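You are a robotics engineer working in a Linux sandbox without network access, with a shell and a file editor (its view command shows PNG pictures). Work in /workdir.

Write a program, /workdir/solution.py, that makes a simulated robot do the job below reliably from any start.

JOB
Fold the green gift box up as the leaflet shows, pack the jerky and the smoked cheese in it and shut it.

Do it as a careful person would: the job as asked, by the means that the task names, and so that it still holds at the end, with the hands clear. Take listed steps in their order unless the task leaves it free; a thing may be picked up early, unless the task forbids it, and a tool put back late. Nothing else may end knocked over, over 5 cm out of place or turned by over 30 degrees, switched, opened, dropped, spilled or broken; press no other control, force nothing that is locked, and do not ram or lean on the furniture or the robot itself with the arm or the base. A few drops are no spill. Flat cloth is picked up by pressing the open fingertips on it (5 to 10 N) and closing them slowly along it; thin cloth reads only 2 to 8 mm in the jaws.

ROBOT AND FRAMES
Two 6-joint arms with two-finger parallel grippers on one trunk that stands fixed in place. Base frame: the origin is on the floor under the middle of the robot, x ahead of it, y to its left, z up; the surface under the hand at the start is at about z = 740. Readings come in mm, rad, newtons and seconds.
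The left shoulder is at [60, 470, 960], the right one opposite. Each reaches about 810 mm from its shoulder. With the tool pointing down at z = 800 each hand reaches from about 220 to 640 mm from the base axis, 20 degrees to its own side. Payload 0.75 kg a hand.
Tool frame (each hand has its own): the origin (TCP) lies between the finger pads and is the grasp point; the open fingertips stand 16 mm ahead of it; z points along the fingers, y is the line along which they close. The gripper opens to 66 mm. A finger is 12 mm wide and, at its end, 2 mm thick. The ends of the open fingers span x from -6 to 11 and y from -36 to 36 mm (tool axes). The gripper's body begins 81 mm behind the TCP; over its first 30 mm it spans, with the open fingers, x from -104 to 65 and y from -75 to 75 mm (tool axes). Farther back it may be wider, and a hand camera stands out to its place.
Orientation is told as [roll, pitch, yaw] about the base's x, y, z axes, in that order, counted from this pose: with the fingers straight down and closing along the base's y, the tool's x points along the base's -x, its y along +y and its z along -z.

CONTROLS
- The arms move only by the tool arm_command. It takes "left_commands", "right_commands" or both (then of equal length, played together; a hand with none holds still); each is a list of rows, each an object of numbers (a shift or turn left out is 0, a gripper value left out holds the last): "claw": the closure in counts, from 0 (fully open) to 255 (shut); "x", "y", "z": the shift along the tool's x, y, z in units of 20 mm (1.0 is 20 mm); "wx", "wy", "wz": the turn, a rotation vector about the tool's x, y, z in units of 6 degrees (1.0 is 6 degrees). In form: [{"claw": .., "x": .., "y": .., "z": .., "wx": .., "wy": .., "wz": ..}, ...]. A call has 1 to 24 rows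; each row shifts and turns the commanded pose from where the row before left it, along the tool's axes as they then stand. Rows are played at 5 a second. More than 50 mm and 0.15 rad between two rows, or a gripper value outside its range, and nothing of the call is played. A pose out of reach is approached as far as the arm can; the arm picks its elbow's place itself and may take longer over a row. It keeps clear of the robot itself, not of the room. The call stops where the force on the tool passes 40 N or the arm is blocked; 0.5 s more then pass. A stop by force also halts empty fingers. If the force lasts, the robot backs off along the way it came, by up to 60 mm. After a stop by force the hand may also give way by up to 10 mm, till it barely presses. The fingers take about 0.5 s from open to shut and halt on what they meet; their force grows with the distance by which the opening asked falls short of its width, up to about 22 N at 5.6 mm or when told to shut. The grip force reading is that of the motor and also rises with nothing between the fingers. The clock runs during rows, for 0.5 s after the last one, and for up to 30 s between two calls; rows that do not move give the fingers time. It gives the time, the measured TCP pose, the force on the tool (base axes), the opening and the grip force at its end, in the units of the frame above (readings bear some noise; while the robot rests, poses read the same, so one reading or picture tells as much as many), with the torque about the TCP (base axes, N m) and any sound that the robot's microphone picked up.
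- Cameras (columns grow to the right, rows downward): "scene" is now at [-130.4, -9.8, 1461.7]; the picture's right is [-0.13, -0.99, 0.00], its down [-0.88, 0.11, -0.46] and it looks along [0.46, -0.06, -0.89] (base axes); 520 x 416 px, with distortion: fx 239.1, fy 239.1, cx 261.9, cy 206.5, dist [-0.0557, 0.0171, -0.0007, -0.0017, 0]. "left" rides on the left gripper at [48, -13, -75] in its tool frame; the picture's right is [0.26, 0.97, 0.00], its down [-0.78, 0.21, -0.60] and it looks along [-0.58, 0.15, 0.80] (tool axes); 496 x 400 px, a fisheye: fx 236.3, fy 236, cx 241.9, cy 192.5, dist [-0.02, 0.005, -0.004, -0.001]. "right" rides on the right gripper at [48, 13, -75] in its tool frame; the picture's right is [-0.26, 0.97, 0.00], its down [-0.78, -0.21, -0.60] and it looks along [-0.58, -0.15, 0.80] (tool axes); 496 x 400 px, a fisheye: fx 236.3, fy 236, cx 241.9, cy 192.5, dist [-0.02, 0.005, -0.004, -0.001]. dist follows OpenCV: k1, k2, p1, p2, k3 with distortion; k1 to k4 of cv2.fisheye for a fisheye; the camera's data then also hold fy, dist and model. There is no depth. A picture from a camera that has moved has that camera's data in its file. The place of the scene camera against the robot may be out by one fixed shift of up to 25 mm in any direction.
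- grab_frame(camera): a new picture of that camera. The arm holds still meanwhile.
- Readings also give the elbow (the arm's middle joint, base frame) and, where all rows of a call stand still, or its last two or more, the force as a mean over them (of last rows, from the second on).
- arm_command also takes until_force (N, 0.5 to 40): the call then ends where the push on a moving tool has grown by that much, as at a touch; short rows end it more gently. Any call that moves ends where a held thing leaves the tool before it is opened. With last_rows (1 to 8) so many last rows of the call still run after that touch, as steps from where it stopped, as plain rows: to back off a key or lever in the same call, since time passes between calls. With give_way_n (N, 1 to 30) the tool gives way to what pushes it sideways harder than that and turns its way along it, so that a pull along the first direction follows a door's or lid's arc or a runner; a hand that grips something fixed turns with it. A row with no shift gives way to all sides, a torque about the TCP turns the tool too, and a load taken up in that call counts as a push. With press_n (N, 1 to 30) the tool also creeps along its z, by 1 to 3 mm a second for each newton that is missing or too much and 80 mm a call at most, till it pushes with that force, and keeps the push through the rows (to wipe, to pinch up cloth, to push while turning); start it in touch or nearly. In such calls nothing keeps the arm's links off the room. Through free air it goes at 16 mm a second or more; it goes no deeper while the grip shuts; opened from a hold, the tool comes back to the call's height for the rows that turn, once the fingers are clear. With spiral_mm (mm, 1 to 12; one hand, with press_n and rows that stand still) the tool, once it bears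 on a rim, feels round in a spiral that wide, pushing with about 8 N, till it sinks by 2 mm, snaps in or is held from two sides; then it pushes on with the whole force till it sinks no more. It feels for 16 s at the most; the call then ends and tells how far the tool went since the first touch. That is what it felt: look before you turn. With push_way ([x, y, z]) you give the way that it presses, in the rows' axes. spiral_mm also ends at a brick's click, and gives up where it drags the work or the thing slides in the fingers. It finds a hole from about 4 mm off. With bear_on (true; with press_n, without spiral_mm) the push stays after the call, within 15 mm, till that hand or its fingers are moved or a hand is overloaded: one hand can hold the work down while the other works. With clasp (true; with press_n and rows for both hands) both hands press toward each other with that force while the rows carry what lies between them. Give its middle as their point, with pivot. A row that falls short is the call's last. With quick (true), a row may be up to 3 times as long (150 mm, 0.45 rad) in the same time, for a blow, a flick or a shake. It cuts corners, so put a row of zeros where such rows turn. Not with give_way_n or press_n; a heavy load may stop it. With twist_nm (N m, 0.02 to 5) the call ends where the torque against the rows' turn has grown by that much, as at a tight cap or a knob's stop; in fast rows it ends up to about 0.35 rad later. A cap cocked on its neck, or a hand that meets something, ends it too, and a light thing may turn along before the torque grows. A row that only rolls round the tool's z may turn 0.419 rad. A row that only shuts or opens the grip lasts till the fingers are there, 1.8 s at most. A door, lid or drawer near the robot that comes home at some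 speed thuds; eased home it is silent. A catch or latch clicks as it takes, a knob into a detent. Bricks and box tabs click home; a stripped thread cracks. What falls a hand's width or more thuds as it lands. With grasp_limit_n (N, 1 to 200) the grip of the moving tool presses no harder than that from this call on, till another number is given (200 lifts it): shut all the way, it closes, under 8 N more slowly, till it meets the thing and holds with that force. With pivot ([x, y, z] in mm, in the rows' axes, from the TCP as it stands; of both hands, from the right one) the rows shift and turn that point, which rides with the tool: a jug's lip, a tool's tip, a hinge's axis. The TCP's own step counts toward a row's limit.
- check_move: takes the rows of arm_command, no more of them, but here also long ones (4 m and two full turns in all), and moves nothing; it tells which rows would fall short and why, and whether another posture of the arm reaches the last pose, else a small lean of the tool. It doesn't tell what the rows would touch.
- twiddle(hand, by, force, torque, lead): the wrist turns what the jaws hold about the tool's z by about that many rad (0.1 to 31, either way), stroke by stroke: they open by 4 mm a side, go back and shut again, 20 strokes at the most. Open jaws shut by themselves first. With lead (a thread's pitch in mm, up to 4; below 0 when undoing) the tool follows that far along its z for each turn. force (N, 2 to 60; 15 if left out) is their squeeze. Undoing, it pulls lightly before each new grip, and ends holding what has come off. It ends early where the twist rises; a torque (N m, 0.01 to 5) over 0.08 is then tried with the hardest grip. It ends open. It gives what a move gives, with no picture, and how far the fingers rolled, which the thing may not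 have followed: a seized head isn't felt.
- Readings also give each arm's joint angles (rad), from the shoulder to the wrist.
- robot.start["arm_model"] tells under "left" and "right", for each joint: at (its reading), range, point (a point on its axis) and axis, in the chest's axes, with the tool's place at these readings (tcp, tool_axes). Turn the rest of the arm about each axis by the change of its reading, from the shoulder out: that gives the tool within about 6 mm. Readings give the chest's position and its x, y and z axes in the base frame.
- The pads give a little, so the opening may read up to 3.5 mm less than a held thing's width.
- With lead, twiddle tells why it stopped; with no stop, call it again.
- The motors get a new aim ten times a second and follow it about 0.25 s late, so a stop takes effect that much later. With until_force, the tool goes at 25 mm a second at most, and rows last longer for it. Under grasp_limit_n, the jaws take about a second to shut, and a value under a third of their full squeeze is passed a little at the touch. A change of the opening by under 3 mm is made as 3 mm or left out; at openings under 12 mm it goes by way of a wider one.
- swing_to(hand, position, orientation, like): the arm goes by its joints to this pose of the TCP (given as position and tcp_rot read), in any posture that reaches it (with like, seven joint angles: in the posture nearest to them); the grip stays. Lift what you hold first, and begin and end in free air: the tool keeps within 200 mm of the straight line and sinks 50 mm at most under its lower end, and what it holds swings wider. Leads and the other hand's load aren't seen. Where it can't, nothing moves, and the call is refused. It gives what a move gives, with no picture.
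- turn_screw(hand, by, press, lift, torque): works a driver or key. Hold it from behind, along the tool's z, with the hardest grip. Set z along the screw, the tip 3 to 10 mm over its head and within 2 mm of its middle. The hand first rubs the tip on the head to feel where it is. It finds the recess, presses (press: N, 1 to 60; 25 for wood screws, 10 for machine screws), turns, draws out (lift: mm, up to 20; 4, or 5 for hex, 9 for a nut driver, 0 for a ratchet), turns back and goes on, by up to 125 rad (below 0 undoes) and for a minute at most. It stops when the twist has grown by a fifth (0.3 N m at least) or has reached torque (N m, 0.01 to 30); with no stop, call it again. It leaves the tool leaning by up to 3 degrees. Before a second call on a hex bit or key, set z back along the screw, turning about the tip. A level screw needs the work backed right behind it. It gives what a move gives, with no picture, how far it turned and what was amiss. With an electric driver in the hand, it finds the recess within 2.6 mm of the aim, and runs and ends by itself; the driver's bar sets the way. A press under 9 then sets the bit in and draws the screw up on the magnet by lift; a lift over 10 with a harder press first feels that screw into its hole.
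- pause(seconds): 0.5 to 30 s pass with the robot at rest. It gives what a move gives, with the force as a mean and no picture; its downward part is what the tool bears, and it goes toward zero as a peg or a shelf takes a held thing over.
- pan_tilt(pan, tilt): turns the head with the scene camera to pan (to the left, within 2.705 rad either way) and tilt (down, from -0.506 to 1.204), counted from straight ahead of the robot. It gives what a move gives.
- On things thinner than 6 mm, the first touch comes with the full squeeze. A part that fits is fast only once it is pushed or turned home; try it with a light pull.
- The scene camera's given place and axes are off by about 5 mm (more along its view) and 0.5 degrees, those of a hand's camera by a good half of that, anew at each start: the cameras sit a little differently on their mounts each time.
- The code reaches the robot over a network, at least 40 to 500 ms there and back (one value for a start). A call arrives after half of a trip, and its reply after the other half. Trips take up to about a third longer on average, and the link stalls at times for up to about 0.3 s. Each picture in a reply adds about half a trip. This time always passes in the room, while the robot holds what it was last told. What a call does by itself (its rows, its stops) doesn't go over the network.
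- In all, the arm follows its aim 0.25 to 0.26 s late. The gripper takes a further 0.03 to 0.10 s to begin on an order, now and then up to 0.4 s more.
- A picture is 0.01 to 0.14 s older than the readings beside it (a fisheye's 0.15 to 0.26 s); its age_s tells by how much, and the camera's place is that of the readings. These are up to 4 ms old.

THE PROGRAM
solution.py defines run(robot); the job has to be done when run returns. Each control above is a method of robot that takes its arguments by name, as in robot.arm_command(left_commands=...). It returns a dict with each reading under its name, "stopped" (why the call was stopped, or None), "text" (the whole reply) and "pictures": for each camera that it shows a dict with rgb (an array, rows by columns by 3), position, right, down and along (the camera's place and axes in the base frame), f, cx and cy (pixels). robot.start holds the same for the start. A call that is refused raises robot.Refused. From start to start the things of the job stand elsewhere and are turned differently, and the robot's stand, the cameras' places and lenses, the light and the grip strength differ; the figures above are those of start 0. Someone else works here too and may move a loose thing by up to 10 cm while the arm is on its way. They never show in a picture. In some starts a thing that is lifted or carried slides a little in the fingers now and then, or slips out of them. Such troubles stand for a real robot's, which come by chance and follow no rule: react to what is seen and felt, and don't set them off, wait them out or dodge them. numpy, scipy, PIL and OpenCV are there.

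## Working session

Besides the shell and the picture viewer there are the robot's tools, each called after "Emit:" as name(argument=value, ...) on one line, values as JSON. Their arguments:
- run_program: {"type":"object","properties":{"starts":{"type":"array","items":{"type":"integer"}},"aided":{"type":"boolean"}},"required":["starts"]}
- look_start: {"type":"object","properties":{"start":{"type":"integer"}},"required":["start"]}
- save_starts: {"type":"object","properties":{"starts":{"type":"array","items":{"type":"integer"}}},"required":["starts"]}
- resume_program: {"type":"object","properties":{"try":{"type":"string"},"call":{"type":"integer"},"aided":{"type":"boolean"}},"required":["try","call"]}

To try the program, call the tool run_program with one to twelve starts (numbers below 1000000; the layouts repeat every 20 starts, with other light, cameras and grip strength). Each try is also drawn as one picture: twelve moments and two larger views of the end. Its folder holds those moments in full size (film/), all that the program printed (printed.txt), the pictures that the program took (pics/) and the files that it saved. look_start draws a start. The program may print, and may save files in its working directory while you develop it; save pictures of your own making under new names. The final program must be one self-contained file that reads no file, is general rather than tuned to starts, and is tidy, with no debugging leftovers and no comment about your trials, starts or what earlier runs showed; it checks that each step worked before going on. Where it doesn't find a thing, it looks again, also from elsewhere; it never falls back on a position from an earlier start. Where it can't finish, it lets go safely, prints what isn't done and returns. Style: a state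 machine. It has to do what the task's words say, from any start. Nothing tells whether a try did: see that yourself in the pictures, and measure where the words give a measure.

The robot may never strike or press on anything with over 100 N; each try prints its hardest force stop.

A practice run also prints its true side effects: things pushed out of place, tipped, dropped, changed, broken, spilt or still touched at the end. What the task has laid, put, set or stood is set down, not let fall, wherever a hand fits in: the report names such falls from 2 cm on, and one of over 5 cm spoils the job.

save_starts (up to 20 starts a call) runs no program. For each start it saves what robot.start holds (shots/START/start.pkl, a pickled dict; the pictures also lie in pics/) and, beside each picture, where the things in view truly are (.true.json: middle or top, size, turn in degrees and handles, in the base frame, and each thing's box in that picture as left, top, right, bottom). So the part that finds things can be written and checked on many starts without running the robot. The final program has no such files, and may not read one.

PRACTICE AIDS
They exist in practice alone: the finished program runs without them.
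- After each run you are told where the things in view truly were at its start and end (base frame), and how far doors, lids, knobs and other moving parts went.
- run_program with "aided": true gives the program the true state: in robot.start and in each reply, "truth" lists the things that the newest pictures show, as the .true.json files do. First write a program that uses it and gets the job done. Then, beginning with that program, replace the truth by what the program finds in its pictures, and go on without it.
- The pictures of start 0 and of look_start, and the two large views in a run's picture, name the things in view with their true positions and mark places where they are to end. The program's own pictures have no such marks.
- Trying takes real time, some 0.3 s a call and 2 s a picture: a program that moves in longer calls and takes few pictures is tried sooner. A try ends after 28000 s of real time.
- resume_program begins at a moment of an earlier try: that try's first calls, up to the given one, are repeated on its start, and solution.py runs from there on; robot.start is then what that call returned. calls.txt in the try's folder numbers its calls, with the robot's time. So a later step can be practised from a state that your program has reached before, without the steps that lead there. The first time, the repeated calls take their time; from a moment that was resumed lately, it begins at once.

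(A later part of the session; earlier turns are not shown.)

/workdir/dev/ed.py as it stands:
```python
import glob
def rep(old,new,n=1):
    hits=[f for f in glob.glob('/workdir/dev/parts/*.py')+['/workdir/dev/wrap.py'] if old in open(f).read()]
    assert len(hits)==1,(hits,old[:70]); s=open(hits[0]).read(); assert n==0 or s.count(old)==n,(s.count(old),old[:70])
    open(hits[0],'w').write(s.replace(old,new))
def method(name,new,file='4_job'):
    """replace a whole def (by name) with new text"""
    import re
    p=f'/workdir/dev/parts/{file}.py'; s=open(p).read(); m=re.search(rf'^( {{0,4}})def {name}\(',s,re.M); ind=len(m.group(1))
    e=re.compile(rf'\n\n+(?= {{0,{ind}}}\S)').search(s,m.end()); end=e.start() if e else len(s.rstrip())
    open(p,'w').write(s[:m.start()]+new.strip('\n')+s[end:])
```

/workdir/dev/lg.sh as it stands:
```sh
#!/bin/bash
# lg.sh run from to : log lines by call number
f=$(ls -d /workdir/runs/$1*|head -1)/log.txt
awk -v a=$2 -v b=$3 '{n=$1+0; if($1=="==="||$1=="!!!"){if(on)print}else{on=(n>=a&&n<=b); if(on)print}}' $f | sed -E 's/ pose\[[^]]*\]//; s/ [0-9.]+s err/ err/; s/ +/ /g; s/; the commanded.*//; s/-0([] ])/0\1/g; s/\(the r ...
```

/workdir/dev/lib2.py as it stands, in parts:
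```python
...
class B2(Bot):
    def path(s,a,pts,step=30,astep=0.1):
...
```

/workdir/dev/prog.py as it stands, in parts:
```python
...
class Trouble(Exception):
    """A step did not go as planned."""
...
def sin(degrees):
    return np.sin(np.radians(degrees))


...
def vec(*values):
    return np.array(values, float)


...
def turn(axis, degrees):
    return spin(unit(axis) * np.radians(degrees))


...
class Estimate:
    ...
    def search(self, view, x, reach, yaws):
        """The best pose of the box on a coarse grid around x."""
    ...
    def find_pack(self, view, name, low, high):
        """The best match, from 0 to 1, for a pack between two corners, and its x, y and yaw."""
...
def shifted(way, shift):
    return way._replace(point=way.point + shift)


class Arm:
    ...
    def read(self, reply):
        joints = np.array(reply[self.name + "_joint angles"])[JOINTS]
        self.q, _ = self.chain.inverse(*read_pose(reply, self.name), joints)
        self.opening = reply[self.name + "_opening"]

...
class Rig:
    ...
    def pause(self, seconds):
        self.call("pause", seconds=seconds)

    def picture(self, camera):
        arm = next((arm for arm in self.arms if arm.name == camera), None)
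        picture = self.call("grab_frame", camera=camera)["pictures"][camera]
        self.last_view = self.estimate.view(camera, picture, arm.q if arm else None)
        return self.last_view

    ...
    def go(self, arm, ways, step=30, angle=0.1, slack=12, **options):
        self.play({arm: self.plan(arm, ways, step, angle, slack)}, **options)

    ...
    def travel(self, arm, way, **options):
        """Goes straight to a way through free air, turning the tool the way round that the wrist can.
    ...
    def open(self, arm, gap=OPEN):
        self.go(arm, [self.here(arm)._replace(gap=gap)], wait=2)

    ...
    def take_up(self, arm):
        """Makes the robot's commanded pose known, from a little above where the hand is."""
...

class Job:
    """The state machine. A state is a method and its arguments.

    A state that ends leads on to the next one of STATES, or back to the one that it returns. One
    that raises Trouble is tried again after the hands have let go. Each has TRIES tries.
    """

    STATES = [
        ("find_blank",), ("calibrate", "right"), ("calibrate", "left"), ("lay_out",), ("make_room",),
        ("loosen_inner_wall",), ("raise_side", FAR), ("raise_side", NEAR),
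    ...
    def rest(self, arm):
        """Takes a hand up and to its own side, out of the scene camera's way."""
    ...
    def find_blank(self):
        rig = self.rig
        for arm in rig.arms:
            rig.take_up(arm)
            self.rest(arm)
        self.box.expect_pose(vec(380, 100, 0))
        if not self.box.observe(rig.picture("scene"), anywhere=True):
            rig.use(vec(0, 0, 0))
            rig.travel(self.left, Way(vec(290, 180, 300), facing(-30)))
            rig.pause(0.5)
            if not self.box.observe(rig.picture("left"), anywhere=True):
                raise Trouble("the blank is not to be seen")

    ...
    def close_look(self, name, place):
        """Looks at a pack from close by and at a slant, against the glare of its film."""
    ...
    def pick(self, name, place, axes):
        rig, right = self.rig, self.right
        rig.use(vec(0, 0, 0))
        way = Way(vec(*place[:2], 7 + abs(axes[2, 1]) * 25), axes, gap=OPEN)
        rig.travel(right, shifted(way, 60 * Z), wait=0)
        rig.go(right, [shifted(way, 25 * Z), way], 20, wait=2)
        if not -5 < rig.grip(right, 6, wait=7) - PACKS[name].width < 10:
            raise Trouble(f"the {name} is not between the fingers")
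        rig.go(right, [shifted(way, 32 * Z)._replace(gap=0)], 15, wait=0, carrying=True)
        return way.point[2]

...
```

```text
truly, parts that move: green gift box left side turns from 90 (shut) to 0 (open) degrees: -0 at the start, -0 to 157.2 on the way, 89.3 at the end; green gift box left back ear turns from 90 (shut) to 0 (open) degrees: 0 at the start, -66.2 to 158.2 on the way, 89.5 at the end; green gift box back wall turns from 90 (shut) to 0 (open) degrees: -0 at the start, -1.8 to 90.5 on the way, 87.7 at the end; green gift box left front ear turns from 90 (shut) to 0 (open) degrees: -0 at the start, -66.2 to 145.6 on the way, 89.6 at the end; green gift box front wall turns from 90 (shut) to 0 (open) degrees: -0 at the start, -5.5 to 90.6 on the way, 89.5 at the end; green gift box wall top turns from 90 (shut) to 0 (open) degrees: -0 at the start, -2.7 to 89.8 on the way, 88.2 at the end; green gift box left lid wing turns from 90 (shut) to 0 (open) degrees: 0 at the start, 0 to 145.5 on the way, 88 at the end; green gift box right side turns from 90 (shut) to 0 (open) degrees: -0 at the start, -0 to 158.1 on the way, 89.3 at the end
The box is folded, packed and shut.

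start 78: the program ran to its end; ended at 1200 s after 552 calls; force stops 0; side effects: none; picture: runs/071_start78/film.png
truly, at the start (base frame, mm): green gift box middle [335.0, 45.0, 741.0], turned -9.0 degrees; jerky middle [395.0, -370.0, 750.0], turned 150.0 degrees; green gift box inside top [335.0, 47.0, 743.0], turned -9.0 degrees; smoked cheese middle [558.0, -249.0, 751.0], turned -68.0 degrees; green gift box back wall middle [351.0, 152.0, 741.0], turned to -0.0 degrees (shut 90.0, open 0.0); green gift box right side middle [447.0, 28.0, 741.0], turned to -0.0 degrees (shut 90.0, open 0.0); green gift box left side middle [223.0, 62.0, 741.0], turned to -0.0 degrees (shut 90.0, open 0.0); green gift box right back ear middle [463.0, 135.0, 741.0], turned to 0.0 degrees (shut 90.0, open 0.0); green gift box inner wall middle [310.0, -121.0, 741.0], turned to -0.0 degrees (shut 90.0, open 0.0); green gift box left back ear middle [239.0, 168.0, 741.0], turned to 0.0 degrees (shut 90.0, open 0.0); green gift box front wall middle [319.0, -62.0, 741.0], turned to -0.0 degrees (shut 90.0, open 0.0); green gift box wall top middle [315.0, -91.0, 741.0], turned to -0.0 degrees (shut 90.0, open 0.0); green gift box right front ear middle [431.0, -78.0, 741.0], turned to -0.0 degrees (shut 90.0, open 0.0); green gift box lid middle [367.0, 254.0, 741.0], turned to 0.0 degrees (shut 90.0, open 0.0); green gift box left front ear middle [208.0, -44.0, 741.0], turned to -0.0 degrees (shut 90.0, open 0.0); green gift box right lid wing middle [468.0, 242.0, 741.0], turned to 0.0 degrees (shut 90.0, open 0.0)
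truly, at the end (base frame, mm): green gift box middle [372.0, -7.0, 741.0], turned -1.0 degrees; smoked cheese middle [402.0, 2.0, 754.0], turned -91.0 degrees; green gift box wall top middle [371.0, -85.0, 795.0], turned to 87.2 degrees (shut 90.0, open 0.0); green gift box front wall middle [371.0, -89.0, 768.0], turned to 89.5 degrees (shut 90.0, open 0.0); green gift box inner wall middle [371.0, -82.0, 769.0], turned to 92.0 degrees (shut 90.0, open 0.0); green gift box lid flap middle [371.0, -78.0, 770.0], turned to 87.8 degrees (shut 90.0, open 0.0); breaker points middle [383.0, -563.0, 748.0], turned -90.0 degrees; condenser middle [458.0, -563.0, 748.0], turned -90.0 degrees; green gift box lid middle [372.0, -1.0, 793.0], turned to 92.1 degrees (shut 90.0, open 0.0); green gift box left side middle [285.0, -6.0, 768.0], turned to 89.4 degrees (shut 90.0, open 0.0); green gift box left lid wing middle [289.0, -3.0, 773.0], turned to 88.0 degrees (shut 90.0, open 0.0); green gift box right lid wing middle [455.0, -5.0, 773.0], turned to 88.0 degrees (shut 90.0, open 0.0); green gift box right side middle [459.0, -8.0, 768.0], turned to 89.4 degrees (shut 90.0, open 0.0); green gift box left back ear middle [315.0, 72.0, 768.0], turned to 90.1 degrees (shut 90.0, open 0.0); breaker plate middle [409.0, -660.0, 749.0], turned -90.0 degrees; green gift box back wall middle [373.0, 75.0, 768.0], turned to 88.8 degrees (shut 90.0, open 0.0)
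truly, parts that move: green gift box back wall turns from 90 (shut) to 0 (open) degrees: -0 at the start, -1.8 to 90.5 on the way, 88.8 at the end; green gift box right side turns from 90 (shut) to 0 (open) degrees: -0 at the start, -0 to 157.7 on the way, 89.4 at the end; green gift box left side turns from 90 (shut) to 0 (open) degrees: -0 at the start, -0 to 157.6 on the way, 89.4 at the end; green gift box right back ear turns from 90 (shut) to 0 (open) degrees: 0 at the start, -67.3 to 159.2 on the way, 89.5 at the end; green gift box inner wall turns from 90 (shut) to 0 (open) degrees: -0 at the start, -0 to 131.4 on the way, 92 at the end; green gift box left back ear turns from 90 (shut) to 0 (open) degrees: 0 at the start, -67.2 to 157.5 on the way, 90.1 at the end; green gift box front wall turns from 90 (shut) to 0 (open) degrees: -0 at the start, -5.7 to 90.6 on the way, 89.5 at the end; green gift box wall top turns from 90 (shut) to 0 (open) degrees: -0 at the start, -0.8 to 88.4 on the way, 87.2 at the end
The box is folded, packed and shut.
```

```bash
cd /workdir
head -12 runs/071_start74/log.txt | cut -c1-150; for s in "60 510 522" "66 96 106"; do set -- $s; dev/lg.sh 071_start$1 $2 $3 130; grep -A12 "TROUBLE" runs/071_start$1/log.txt | grep PACK | head -3; done; grep -c . runs/071_start74/calls.txt; head -5 runs/071_start74/calls.txt | cut -c1-250
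```

```text
=== find_blank () call 0 t=0
!!! TROUBLE swing_to was refused: it found no way there; nothing moved
  1 draw_back:956 l[354 13 262] e[0 -1 6] F[2 -3 -3] o66 box[298 -4 1 5 0]
  2 rest:966 l[291 420 222] e[1 0 2] F[6 -2 2] o66 box[298 -4 1 5 0]
  3 draw_back:956 r[400 -372 312] e[1 0 2] F[0 0 -4] o66 box[298 -4 1 5 0]
  4 let_go:943 box[298 -4 1 5 0]
  5 rest:966 r[309 -320 199] e[-1 0 -1] F[7 3 1] o66 box[298 -4 1 5 0]
=== find_blank () call 5 t=10
  6 find_blank:1013 box[298 -4 1 5 0]
  7 rest:966 l[290 420 220] e[0 0 -0] F[0 2 4] o66 box[298 -4 1 5 0]
  8 find_blank:1013 box[298 -4 1 5 0]
  9 rest:966 r[310 -320 201] e[0 0 1] F[0 1 4] o66 box[298 -4 1 5 0]
510 LOOK right True n221 s0.94 err[4.7 5. 0.3] B=28~1/30 Fl=57~1/68 RBe=94~2/90
510 PACK right smoked cheese 0.80 [376.7 8. 90. ] err[ 6.7 11. ] 0
510 PACK right jerky 0.02 [376.7 4. 90. ] err[ -4.3 319. ] -84
511 rest:966 r[311 -320 201] e[1 0 1] F[6 4 0] o66 box[336 -9 1 0 0]
512 PACK scene jerky 0.79 [ 390. -314. 174.] err[9. 1.] 0
513 close_look:1605 r[325 -344 75] e[-1 0 0] F[0 1 4] o66 box[336 -9 1 0 0]
515 PACK right jerky 0.84 [ 388. -312. 174.] err[7. 3.] 0
516 pick:1622 r[385 -313 67] e[-3 -1 0] F[-7 -4 1] o66 box[336 -9 1 0 0]
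517 pick:1623 r[393 -311 20] e[5 1 13] F[-3 -4 25] o66 box[336 -9 1 0 0]
518 pick:1624 r[387 -311 8] e[-1 1 1] F[1 1 2] o0 box[336 -9 1 0 0]
!!! TROUBLE the jerky is not between the fingers
519 draw_back:952 r[388 -310 37] e[0 2 0] F[-1 0 -4] o0 box[336 -9 1 0 0]
520 draw_back:953 r[388 -311 107] e[0 1 0] F[0 -2 -4] o0 box[336 -9 1 0 0]
521 let_go:943 box[336 -9 1 0 0]
522 rest:965 r[381 -315 109] e[-1 0 -1] F[-2 -1 -4] o0 box[336 -9 1 0 0]
529 PACK right smoked cheese 0.81 [376.2   8.4  90. ] err[ 6.2 11.4] 0
 96 rest:966 r[308 -320 201] e[-2 0 1] F[3 2 -1] o66 box[382 163 2 -2 0]
 98 close_look:1605 r[421 -187 75] e[0 -2 0] F[-7 -8 3] o66 box[382 163 2 -2 0]
100 PACK right jerky 0.85 [ 472. -142. 15.] err[ 6. -1.] 1
101 pick:1622 r[473 -143 66] e[1 -1 -1] F[-10 -9 2] o66 box[382 163 2 -2 0]
102 pick:1623 r[472 -142 7] e[0 0 0] F[3 1 3] o66 box[382 163 2 -2 0]
103 pick:1624 r[468 -143 4] e[-4 -1 -3] F[-5 -6 2] o0 box[382 163 2 -2 0]
!!! TROUBLE the jerky is not between the fingers
104 draw_back:952 r[472 -141 36] e[0 1 -1] F[0 0 -5] o0 box[382 163 2 -2 0]
105 draw_back:953 r[472 -142 107] e[0 0 0] F[0 0 -5] o0 box[382 163 2 -2 0]
106 let_go:943 box[382 163 2 -2 0]
113 PACK scene smoked cheese 0.45 [ 642. -162.   39.] err[15. -1.] 1
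584
1 1.8 s arm_command
2 5.3 s arm_command
3 6.6 s arm_command
4 7.6 s swing_to
5 9.8 s arm_command
```

```bash
cd /workdir; cat > dev/near.py <<'E'
import glob,re,sys
import numpy as np
for r in sorted(sum((glob.glob('/workdir/runs/'+a) for a in sys.argv[1:]),[])):
    L=open(r+'/log.txt').read().split('\n'); mf=(0,''); ms=(1,''); lev=0; latch=0; tuck=0; sw=0; pe=(0,'')
    for l in L:
        for m in re.finditer(r'F\[(\S+) (\S+) (\S+)\]',l):
            f=np.linalg.norm([float(x) for x in m.groups()]); mf=max(mf,(round(f),' '.join(l.split()[:2])))
        m=re.search(r'LOOK (\w+) (\w+) n(\d+) s(\S+)',l)
        if m and int(l.split()[0])>90: ms=min(ms,(float(m.group(4)),l.split()[0]+m.group(2)[0]))
    cnt=lambda name:sum(1 for i,l in enumerate(L) if name in l)
    print(r[-12:],'maxF',mf,'minshare',ms,'lever',cnt('lever_up')//6,'sweep',cnt('sweep_side')//3,'roll',cnt('roll_front:'),'latch',cnt('latch_front:'),'tuck',cnt('tuck_flap:'),'drag',cnt('drag_blank')//2,'carry',cnt('carry_by_side')//7)
E
python3 dev/near.py '071_*'
```

```text
/071_start60 maxF (37, '381 latch_front:1405') minshare (0.72, '463T') lever 6 sweep 3 roll 7 latch 24 tuck 6 drag 3 carry 3
/071_start61 maxF (33, '219 lever_up:1166') minshare (0.71, '435T') lever 6 sweep 4 roll 5 latch 13 tuck 6 drag 2 carry 2
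/071_start62 maxF (34, '217 lever_up:1166') minshare (0.73, '416T') lever 6 sweep 4 roll 5 latch 13 tuck 6 drag 2 carry 2
/071_start63 maxF (34, '274 lever_up:1166') minshare (0.72, '485T') lever 6 sweep 4 roll 5 latch 16 tuck 6 drag 4 carry 3
/071_start65 maxF (34, '225 lever_up:1166') minshare (0.71, '437T') lever 6 sweep 3 roll 7 latch 24 tuck 6 drag 2 carry 2
/071_start66 maxF (34, '238 lever_up:1166') minshare (0.75, '466T') lever 7 sweep 3 roll 7 latch 16 tuck 6 drag 2 carry 2
/071_start70 maxF (35, '238 lever_up:1166') minshare (0.79, '437T') lever 7 sweep 3 roll 7 latch 16 tuck 6 drag 3 carry 2
/071_start71 maxF (34, '394 latch_front:1405') minshare (0.87, '361T') lever 8 sweep 4 roll 7 latch 16 tuck 6 drag 3 carry 2
/071_start73 maxF (36, '351 latch_front:1405') minshare (0.7, '407T') lever 6 sweep 4 roll 5 latch 24 tuck 6 drag 1 carry 2
/071_start74 maxF (32, '384 latch_front:1405') minshare (0.62, '460T') lever 8 sweep 4 roll 7 latch 16 tuck 6 drag 2 carry 2
/071_start77 maxF (36, '382 latch_front:1405') minshare (0.76, '437T') lever 6 sweep 4 roll 5 latch 15 tuck 6 drag 3 carry 2
/071_start78 maxF (33, '204 lever_up:1166') minshare (0.72, '409T') lever 7 sweep 4 roll 5 latch 13 tuck 6 drag 2 carry 2
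```

```bash
cd /workdir; grep -E "===" runs/071_start60/log.txt | tail -6; grep -A14 "TROUBLE" runs/071_start60/log.txt | head -0; grep "PACK.*jerky" runs/071_start60/log.txt | tail -5; grep "PACK.*jerky" runs/071_start66/log.txt | head -5; python3 - <<'E'
import sys; sys.path.insert(0,'/workdir/dev')
from ed import *
rep('''        rig.travel(right, shifted(way, 60 * Z), wait=0)
        rig.go(right, [shifted(way, 25 * Z), way], 20, wait=2)
''','''        rig.travel(right, shifted(way, 60 * Z))
        rig.pause(0.5)
        score, seen = self.box.find_pack(rig.picture("right"), name, place[:2] - 100, place[:2] + 100)
        if score > 0.27 and differ(seen, place):
            if differ(self.close_look(name, place), place):
                raise Trouble(f"the {name} has been moved")
            rig.travel(right, shifted(way, 60 * Z))
        rig.go(right, [shifted(way, 25 * Z), way], 20, wait=2)
''')
rep('''class Job:
''','''def differ(place, other):
    """Whether jaws that are set for a pack at one place would miss it at the other."""
    along, across, _ = vec(*(place - other)[:2], 0) @ turn(Z, other[2])
    return abs(along) > 20 or abs(across) > 6 or abs(sin(place[2] - other[2])) > sin(12)


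class Job:
''')
rep('''        for arm in rig.arms:
            rig.take_up(arm)
            self.rest(arm)
''','''        for arm in rig.arms:
            self.rest(arm)
            rig.take_up(arm)
''')
E
ls runs/071_start60/state_* | tr '\n' ' ' | sed 's/runs.071_start60.//g'
```

```text
=== pack ('smoked cheese',) call 484 t=1026
=== pack ('jerky',) call 507 t=1072
=== pack ('jerky',) call 526 t=1112
=== shut_lid () call 549 t=1155
=== press_lid () call 581 t=1223
=== END 601 1264.4 F=90 T=88 I=91 B=88 Lid=93 Fl=87 Rs=89 Rw=88 RFe=90 RBe=90 Ls=89 Lw=88 LFe=90 LBe=90
515 PACK right jerky 0.84 [ 388. -312.  174.] err[7. 3.] 0
529 PACK right jerky 0.02 [376.2   4.4  90. ] err[ 64.2 332.4] -82
531 PACK scene jerky 0.82 [ 318. -328.  171.] err[6. 0.] -1
534 PACK right jerky 0.83 [ 320. -326.  171.] err[8. 2.] -1
549 PACK right jerky 0.74 [312.8   4.4  90. ] err[3.8 9.4] -1
 95 PACK scene jerky 0.74 [ 476. -142.   15.] err[10. -1.] 1
100 PACK right jerky 0.85 [ 472. -142.   15.] err[ 6. -1.] 1
115 PACK scene jerky 0.71 [ 564. -104.   15.] err[10. -2.] 0
120 PACK right jerky 0.86 [ 558. -106.   15.] err[ 4. -4.] 0
332 PACK scene jerky 0.64 [ 546. -162.   60.] err[10. -1.] 0
state_0.pkl state_137.pkl state_180.pkl state_236.pkl state_27.pkl state_279.pkl state_319.pkl state_359.pkl state_366.pkl state_393.pkl state_412.pkl state_437.pkl state_463.pkl state_484.pkl state_5.pkl state_507.pkl state_526.pkl state_549.pkl state_56.pkl state_581.pkl state_92.pkl state_97.pkl 
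```

```bash
cd /workdir; ls dev dev/parts; wc -l dev/parts/*; cat dev/build.py; ls runs | tail -20
```

```text
dev:
__pycache__
an1.py
an2.py
an3.py
an4.py
an5.py
an6.py
an7.py
an8.py
an9.py
build.py
cal0.pkl
cal0.py
cam.py
clear.py
dry.py
dry2.py
ed.py
fl.py
fl2.py
fl3.py
fl4.py
geo.py
lg.sh
lib0.py
lib1.py
lib2.py
lib3.py
lk.py
mont.py
near.py
parts
prog.py
reg.py
resume.txt
s1.py
spots.py
stage_front.py
stage_sides_ears.py
t1.py
t2.py
tv.py
wrap.py

dev/parts:
1_base.py
2_vision.py
3_motion.py
4_job.py
  223 dev/parts/1_base.py
  359 dev/parts/2_vision.py
  258 dev/parts/3_motion.py
 1054 dev/parts/4_job.py
 1894 total
import sys,glob
src=''.join(open(f).read() for f in sorted(glob.glob('/workdir/dev/parts/*.py')))
open('/workdir/dev/prog.py','w').write(src)
a=dict(x.split('=',1) for x in sys.argv[1:] if '=' in x)
if 'final' not in sys.argv:
    r=None
    if 'resume' in a: d,c=a['resume'].split('@'); r=sorted(glob.glob(f'/workdir/runs/{d}*'))[0]+f'/state_{c}.pkl'; open(r).close(); print(r)
    src+=open('/workdir/dev/wrap.py').read().replace('RESUME, UNTIL = None, None',f"RESUME, UNTIL = {r!r}, {a.get('until')!r}").replace("PRE = ''",f"PRE = {a.get('pre','')!r}")
open('/workdir/solution.py','w').write(src)
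065_start56
065_start58
065_start59
066_start58
067_start51
068_start54
069_start54
070_start50
071_start60
071_start61
071_start62
071_start63
071_start65
071_start66
071_start70
071_start71
071_start73
071_start74
071_start77
071_start78
```

```bash
cd /workdir; cat dev/parts/1_base.py
```

```text
"""Fold the green gift box as its leaflet shows, pack the jerky and the cheese, and shut it.

The job is a state machine (class Job). It works through two helpers: Estimate fits a
jointed model of the box to the green outline in the pictures, and learns on the flat
blank how far arms and cameras are off; Rig turns fingertip paths into commands for the
soft arms.

Lengths are in mm, forces in N, angles of the box in degrees. The box frame has its origin
on the table under the middle of the box's floor; V points to the lid, U along the lid's
hinge, away from the robot, and Z up.
"""
import re
from collections import Counter, namedtuple
from itertools import product

import cv2
import numpy as np
from scipy.ndimage import map_coordinates
from scipy.spatial import cKDTree
from scipy.spatial.transform import Rotation

U, V, Z = np.eye(3)
NO_FORCE = np.zeros(3)
TABLE = 740.0
PLATE_EDGE, PLATE_TOP = 165.0, 820.0      # the robot's own base plate
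TIP = 16.0                                # fingertips ahead of the TCP
OPEN = 66.0


class Trouble(Exception):
    """A step did not go as planned."""


# ---------------------------------------------------------------- geometry

def sin(degrees):
    return np.sin(np.radians(degrees))


def cos(degrees):
    return np.cos(np.radians(degrees))


def vec(*values):
    return np.array(values, float)


def unit(v):
    return np.asarray(v, float) / np.linalg.norm(v)


def ramp(x, zero, one):
    return np.clip((x - zero) / (one - zero), 0, 1)


def spin(rotation_vector):
    return Rotation.from_rotvec(rotation_vector).as_matrix()


def turn(axis, degrees):
    return spin(unit(axis) * np.radians(degrees))


def turn_between(a, b):
    """The rotation vector, in the axes a, that takes them to the axes b."""
    return Rotation.from_matrix(a.T @ b).as_rotvec()


def heading(azimuth):
    return cos(azimuth) * U + sin(azimuth) * V


def rising(elevation):
    """The direction that rises from V toward Z, and beyond toward -V."""
    return cos(elevation) * V + sin(elevation) * Z


def tool(fingers, jaws):
    """Tool axes with the fingers along one direction, closing as nearly as can be along another."""
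    z = unit(fingers)
    y = unit(jaws - z * (jaws @ z))
    return np.stack([np.cross(y, z), y, z], 1)


def leaning(azimuth, lean, jaws):
    """Tool axes with the fingers down and the wrist leaning toward an azimuth."""
    return tool(-sin(lean) * heading(azimuth) - cos(lean) * Z, jaws)


def from_behind(elevation):
    """Tool axes for a hand that comes from the lid's side, one finger above the other."""
    return tool(-rising(elevation), -rising(elevation + 90))


# ---------------------------------------------------------------- the box and the food

Panel = namedtuple("Panel", "parent hinge outward outline")
Pack = namedtuple("Pack", "length width height slot")

CARD = 3.0
SIDE_HINGE, SIDE_HEIGHT, EAR_HINGE = 86.5, 53.2, 78.3
FRONT_HINGE, INNER_HINGE, INNER_HEIGHT = -81.6, -141.3, 50.2
WING_HINGE, FLAP_HINGE = 81.6, 287.7
FAR, NEAR = 1, -1
FRONT, BACK = -1, 1
PACKS = {"smoked cheese": Pack(100, 44, 22, 31), "jerky": Pack(112, 50, 20, -30)}


def blank_panels():
    """The panels as they lie in the flat blank, each after the one that it hangs on."""
    def mirrored(half):
        return half + [(-u, v) for u, v in reversed(half)]

    panels = {
        "floor": (None, (0, 0), V, mirrored([(86.5, -81.6), (86.5, 81.7)])),
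        "front": ("floor", (0, FRONT_HINGE), -V, mirrored([(88, -134.7), (88, -81.6)])),
        "top": ("front", (0, -134.7), -V, mirrored([(85, -141.3), (86, -134.7)])),
        "inner": ("top", (0, INNER_HINGE), -V, mirrored(
            [(30, -191.5), (32, -194.3), (62, -194.3), (64, -191.5), (81.5, -191.5), (84, -141.3)])),
        "back": ("floor", (0, 81.7), V, mirrored([(86, 81.7), (86, 134.7)])),
        "lid": ("back", (0, 134.7), V, mirrored([(81.6, 134.7), (81.6, FLAP_HINGE)])),
        "flap": ("lid", (0, FLAP_HINGE), V, mirrored([(76.5, FLAP_HINGE), (65, 331)])),
    }
    side = [(86.5, -78.3), (139.7, -78.3), (139.7, 78.3), (86.5, 78.3)]
    ear = [(89.5, 78.3), (138, 78.3), (138, 119), (128, 137), (89.5, 137)]
    wing = [(81.6, 140.5), (90, 142), (103, 151), (115, 168), (126.5, 190), (126.5, 265), (81.6, 281)]
    for su in (FAR, NEAR):
        panels["side", su] = ("floor", (su * SIDE_HINGE, 0), su * U, [(su * u, v) for u, v in side])
        panels["wing", su] = ("lid", (su * WING_HINGE, 0), su * U, [(su * u, v) for u, v in wing])
        for sv in (FRONT, BACK):
            panels["ear", su, sv] = (("side", su), (0, sv * EAR_HINGE), sv * V,
                                     [(su * u, sv * v) for u, v in ear])
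    return {name: Panel(parent, vec(*hinge, CARD / 2), outward, np.array(outline, float))
            for name, (parent, hinge, outward, outline) in panels.items()}


def rim(outline, spacing=5.0):
    """Points round a flat outline, at mid-thickness, and the outline's direction at each."""
    points, directions = [], []
    for a, b in zip(outline, np.roll(outline, -1, 0)):
        count = int(np.ceil(np.linalg.norm(b - a) / spacing))
        for t in (np.arange(count) + 0.5) / count:
            points.append([*(a + (b - a) * t), CARD / 2])
            directions.append([*unit(b - a), 0])
    return np.array(points), np.array(directions)


PANELS = blank_panels()
HINGES = [name for name in PANELS if name != "floor"]
RIMS = {name: rim(panel.outline) for name, panel in PANELS.items()}


def on_inner_wall(front, top, inner, reach, proud=CARD / 2):
    """The point on the inner wall's outer face, reach from its hinge, at these three folds."""
    def along(angle):
        return rising(180 - angle)
    return (FRONT_HINGE * V + CARD / 2 * Z + 53.1 * along(front) + 6.6 * along(front + top)
            + reach * along(front + top + inner) + proud * along(front + top + inner - 90))


def on_lid(back, lid, v):
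    """The point on the lid's middle line that lies at v in the flat blank."""
    return 81.7 * V + CARD / 2 * Z + 53 * rising(back) + (v - 134.7) * rising(back + lid)


# ---------------------------------------------------------------- the arms

JOINTS = [0, 1, 3, 4, 5, 6]               # the third reading is a fixed joint
FINGERS_DOWN = np.diag([-1.0, 1.0, -1.0])


def read_pose(reply, hand):
    angles = Rotation.from_euler("xyz", reply[hand + "_tcp_rot"])
    return vec(*reply[hand + "_position"]), angles.as_matrix() @ FINGERS_DOWN


class Chain:
    """The kinematics of one arm, from its joint readings to its TCP."""

    def __init__(self, start, hand):
        model, chest = start["arm_model"][hand], vec(*start["chest position"])
        self.at = np.array(model["at"])[JOINTS]
        self.limits = np.array(model["range"])[JOINTS]
        self.points = np.array(model["point"])[JOINTS] + chest
        self.axes = np.array([unit(model["axis"][i]) for i in JOINTS])
        self.tcp = chest + model["tcp"]
        self.tool_axes = Rotation.from_matrix(np.array(model["tool_axes"]).T).as_matrix()

    def forward(self, q):
        """The TCP's position and axes, its Jacobian, and a point on each joint's axis."""
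        rotation, shift, axes, points = np.eye(3), np.zeros(3), [], []
        for step, axis, point in zip(spin(self.axes * (q - self.at)[:, None]), self.axes, self.points):
            axes.append(rotation @ axis)
            points.append(rotation @ point + shift)
            shift = shift + rotation @ (point - step @ point)
            rotation = rotation @ step
        position, axes, points = rotation @ self.tcp + shift, np.array(axes), np.array(points)
        jacobian = np.vstack([np.cross(axes, position - points).T, axes.T])
        return position, rotation @ self.tool_axes, jacobian, points

    def inverse(self, position, axes, q):
        """The joint angles near q for a pose of the TCP, and by how much they miss it."""
        weights = vec(1, 1, 1, 200, 200, 200)
        for _ in range(80):
            now, now_axes, jacobian, _ = self.forward(q)
            error = np.r_[position - now, now_axes @ turn_between(now_axes, axes)] * weights
            miss = np.linalg.norm(error)
            if miss < 0.01:
                break
            jacobian = jacobian * weights[:, None]
            step = np.linalg.solve(jacobian.T @ jacobian + np.eye(6) * (4 + 10 * miss), jacobian.T @ error)
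            q = np.clip(q + step / max(1, np.abs(step).max() / 0.3), *self.limits.T)
        return q, miss

    def posture(self, position, axes):
        """Like inverse, in the posture with the wrist bent down and the least twist of the forearm."""
        def bearing(point):
            return np.arctan2(*(point - self.points[0])[1::-1])
        waist = self.at[0] + (bearing(position) - bearing(self.tcp)) * self.axes[0, 2]
        found = [self.inverse(position, axes, vec(waist, 0.3, 1.2, 0, 1.6, roll)) for roll in (0, -2, 2)]
        return min(found, key=lambda f: 10 * f[1] + abs(f[0][3]) + 3 * (f[0][4] < 0))
```

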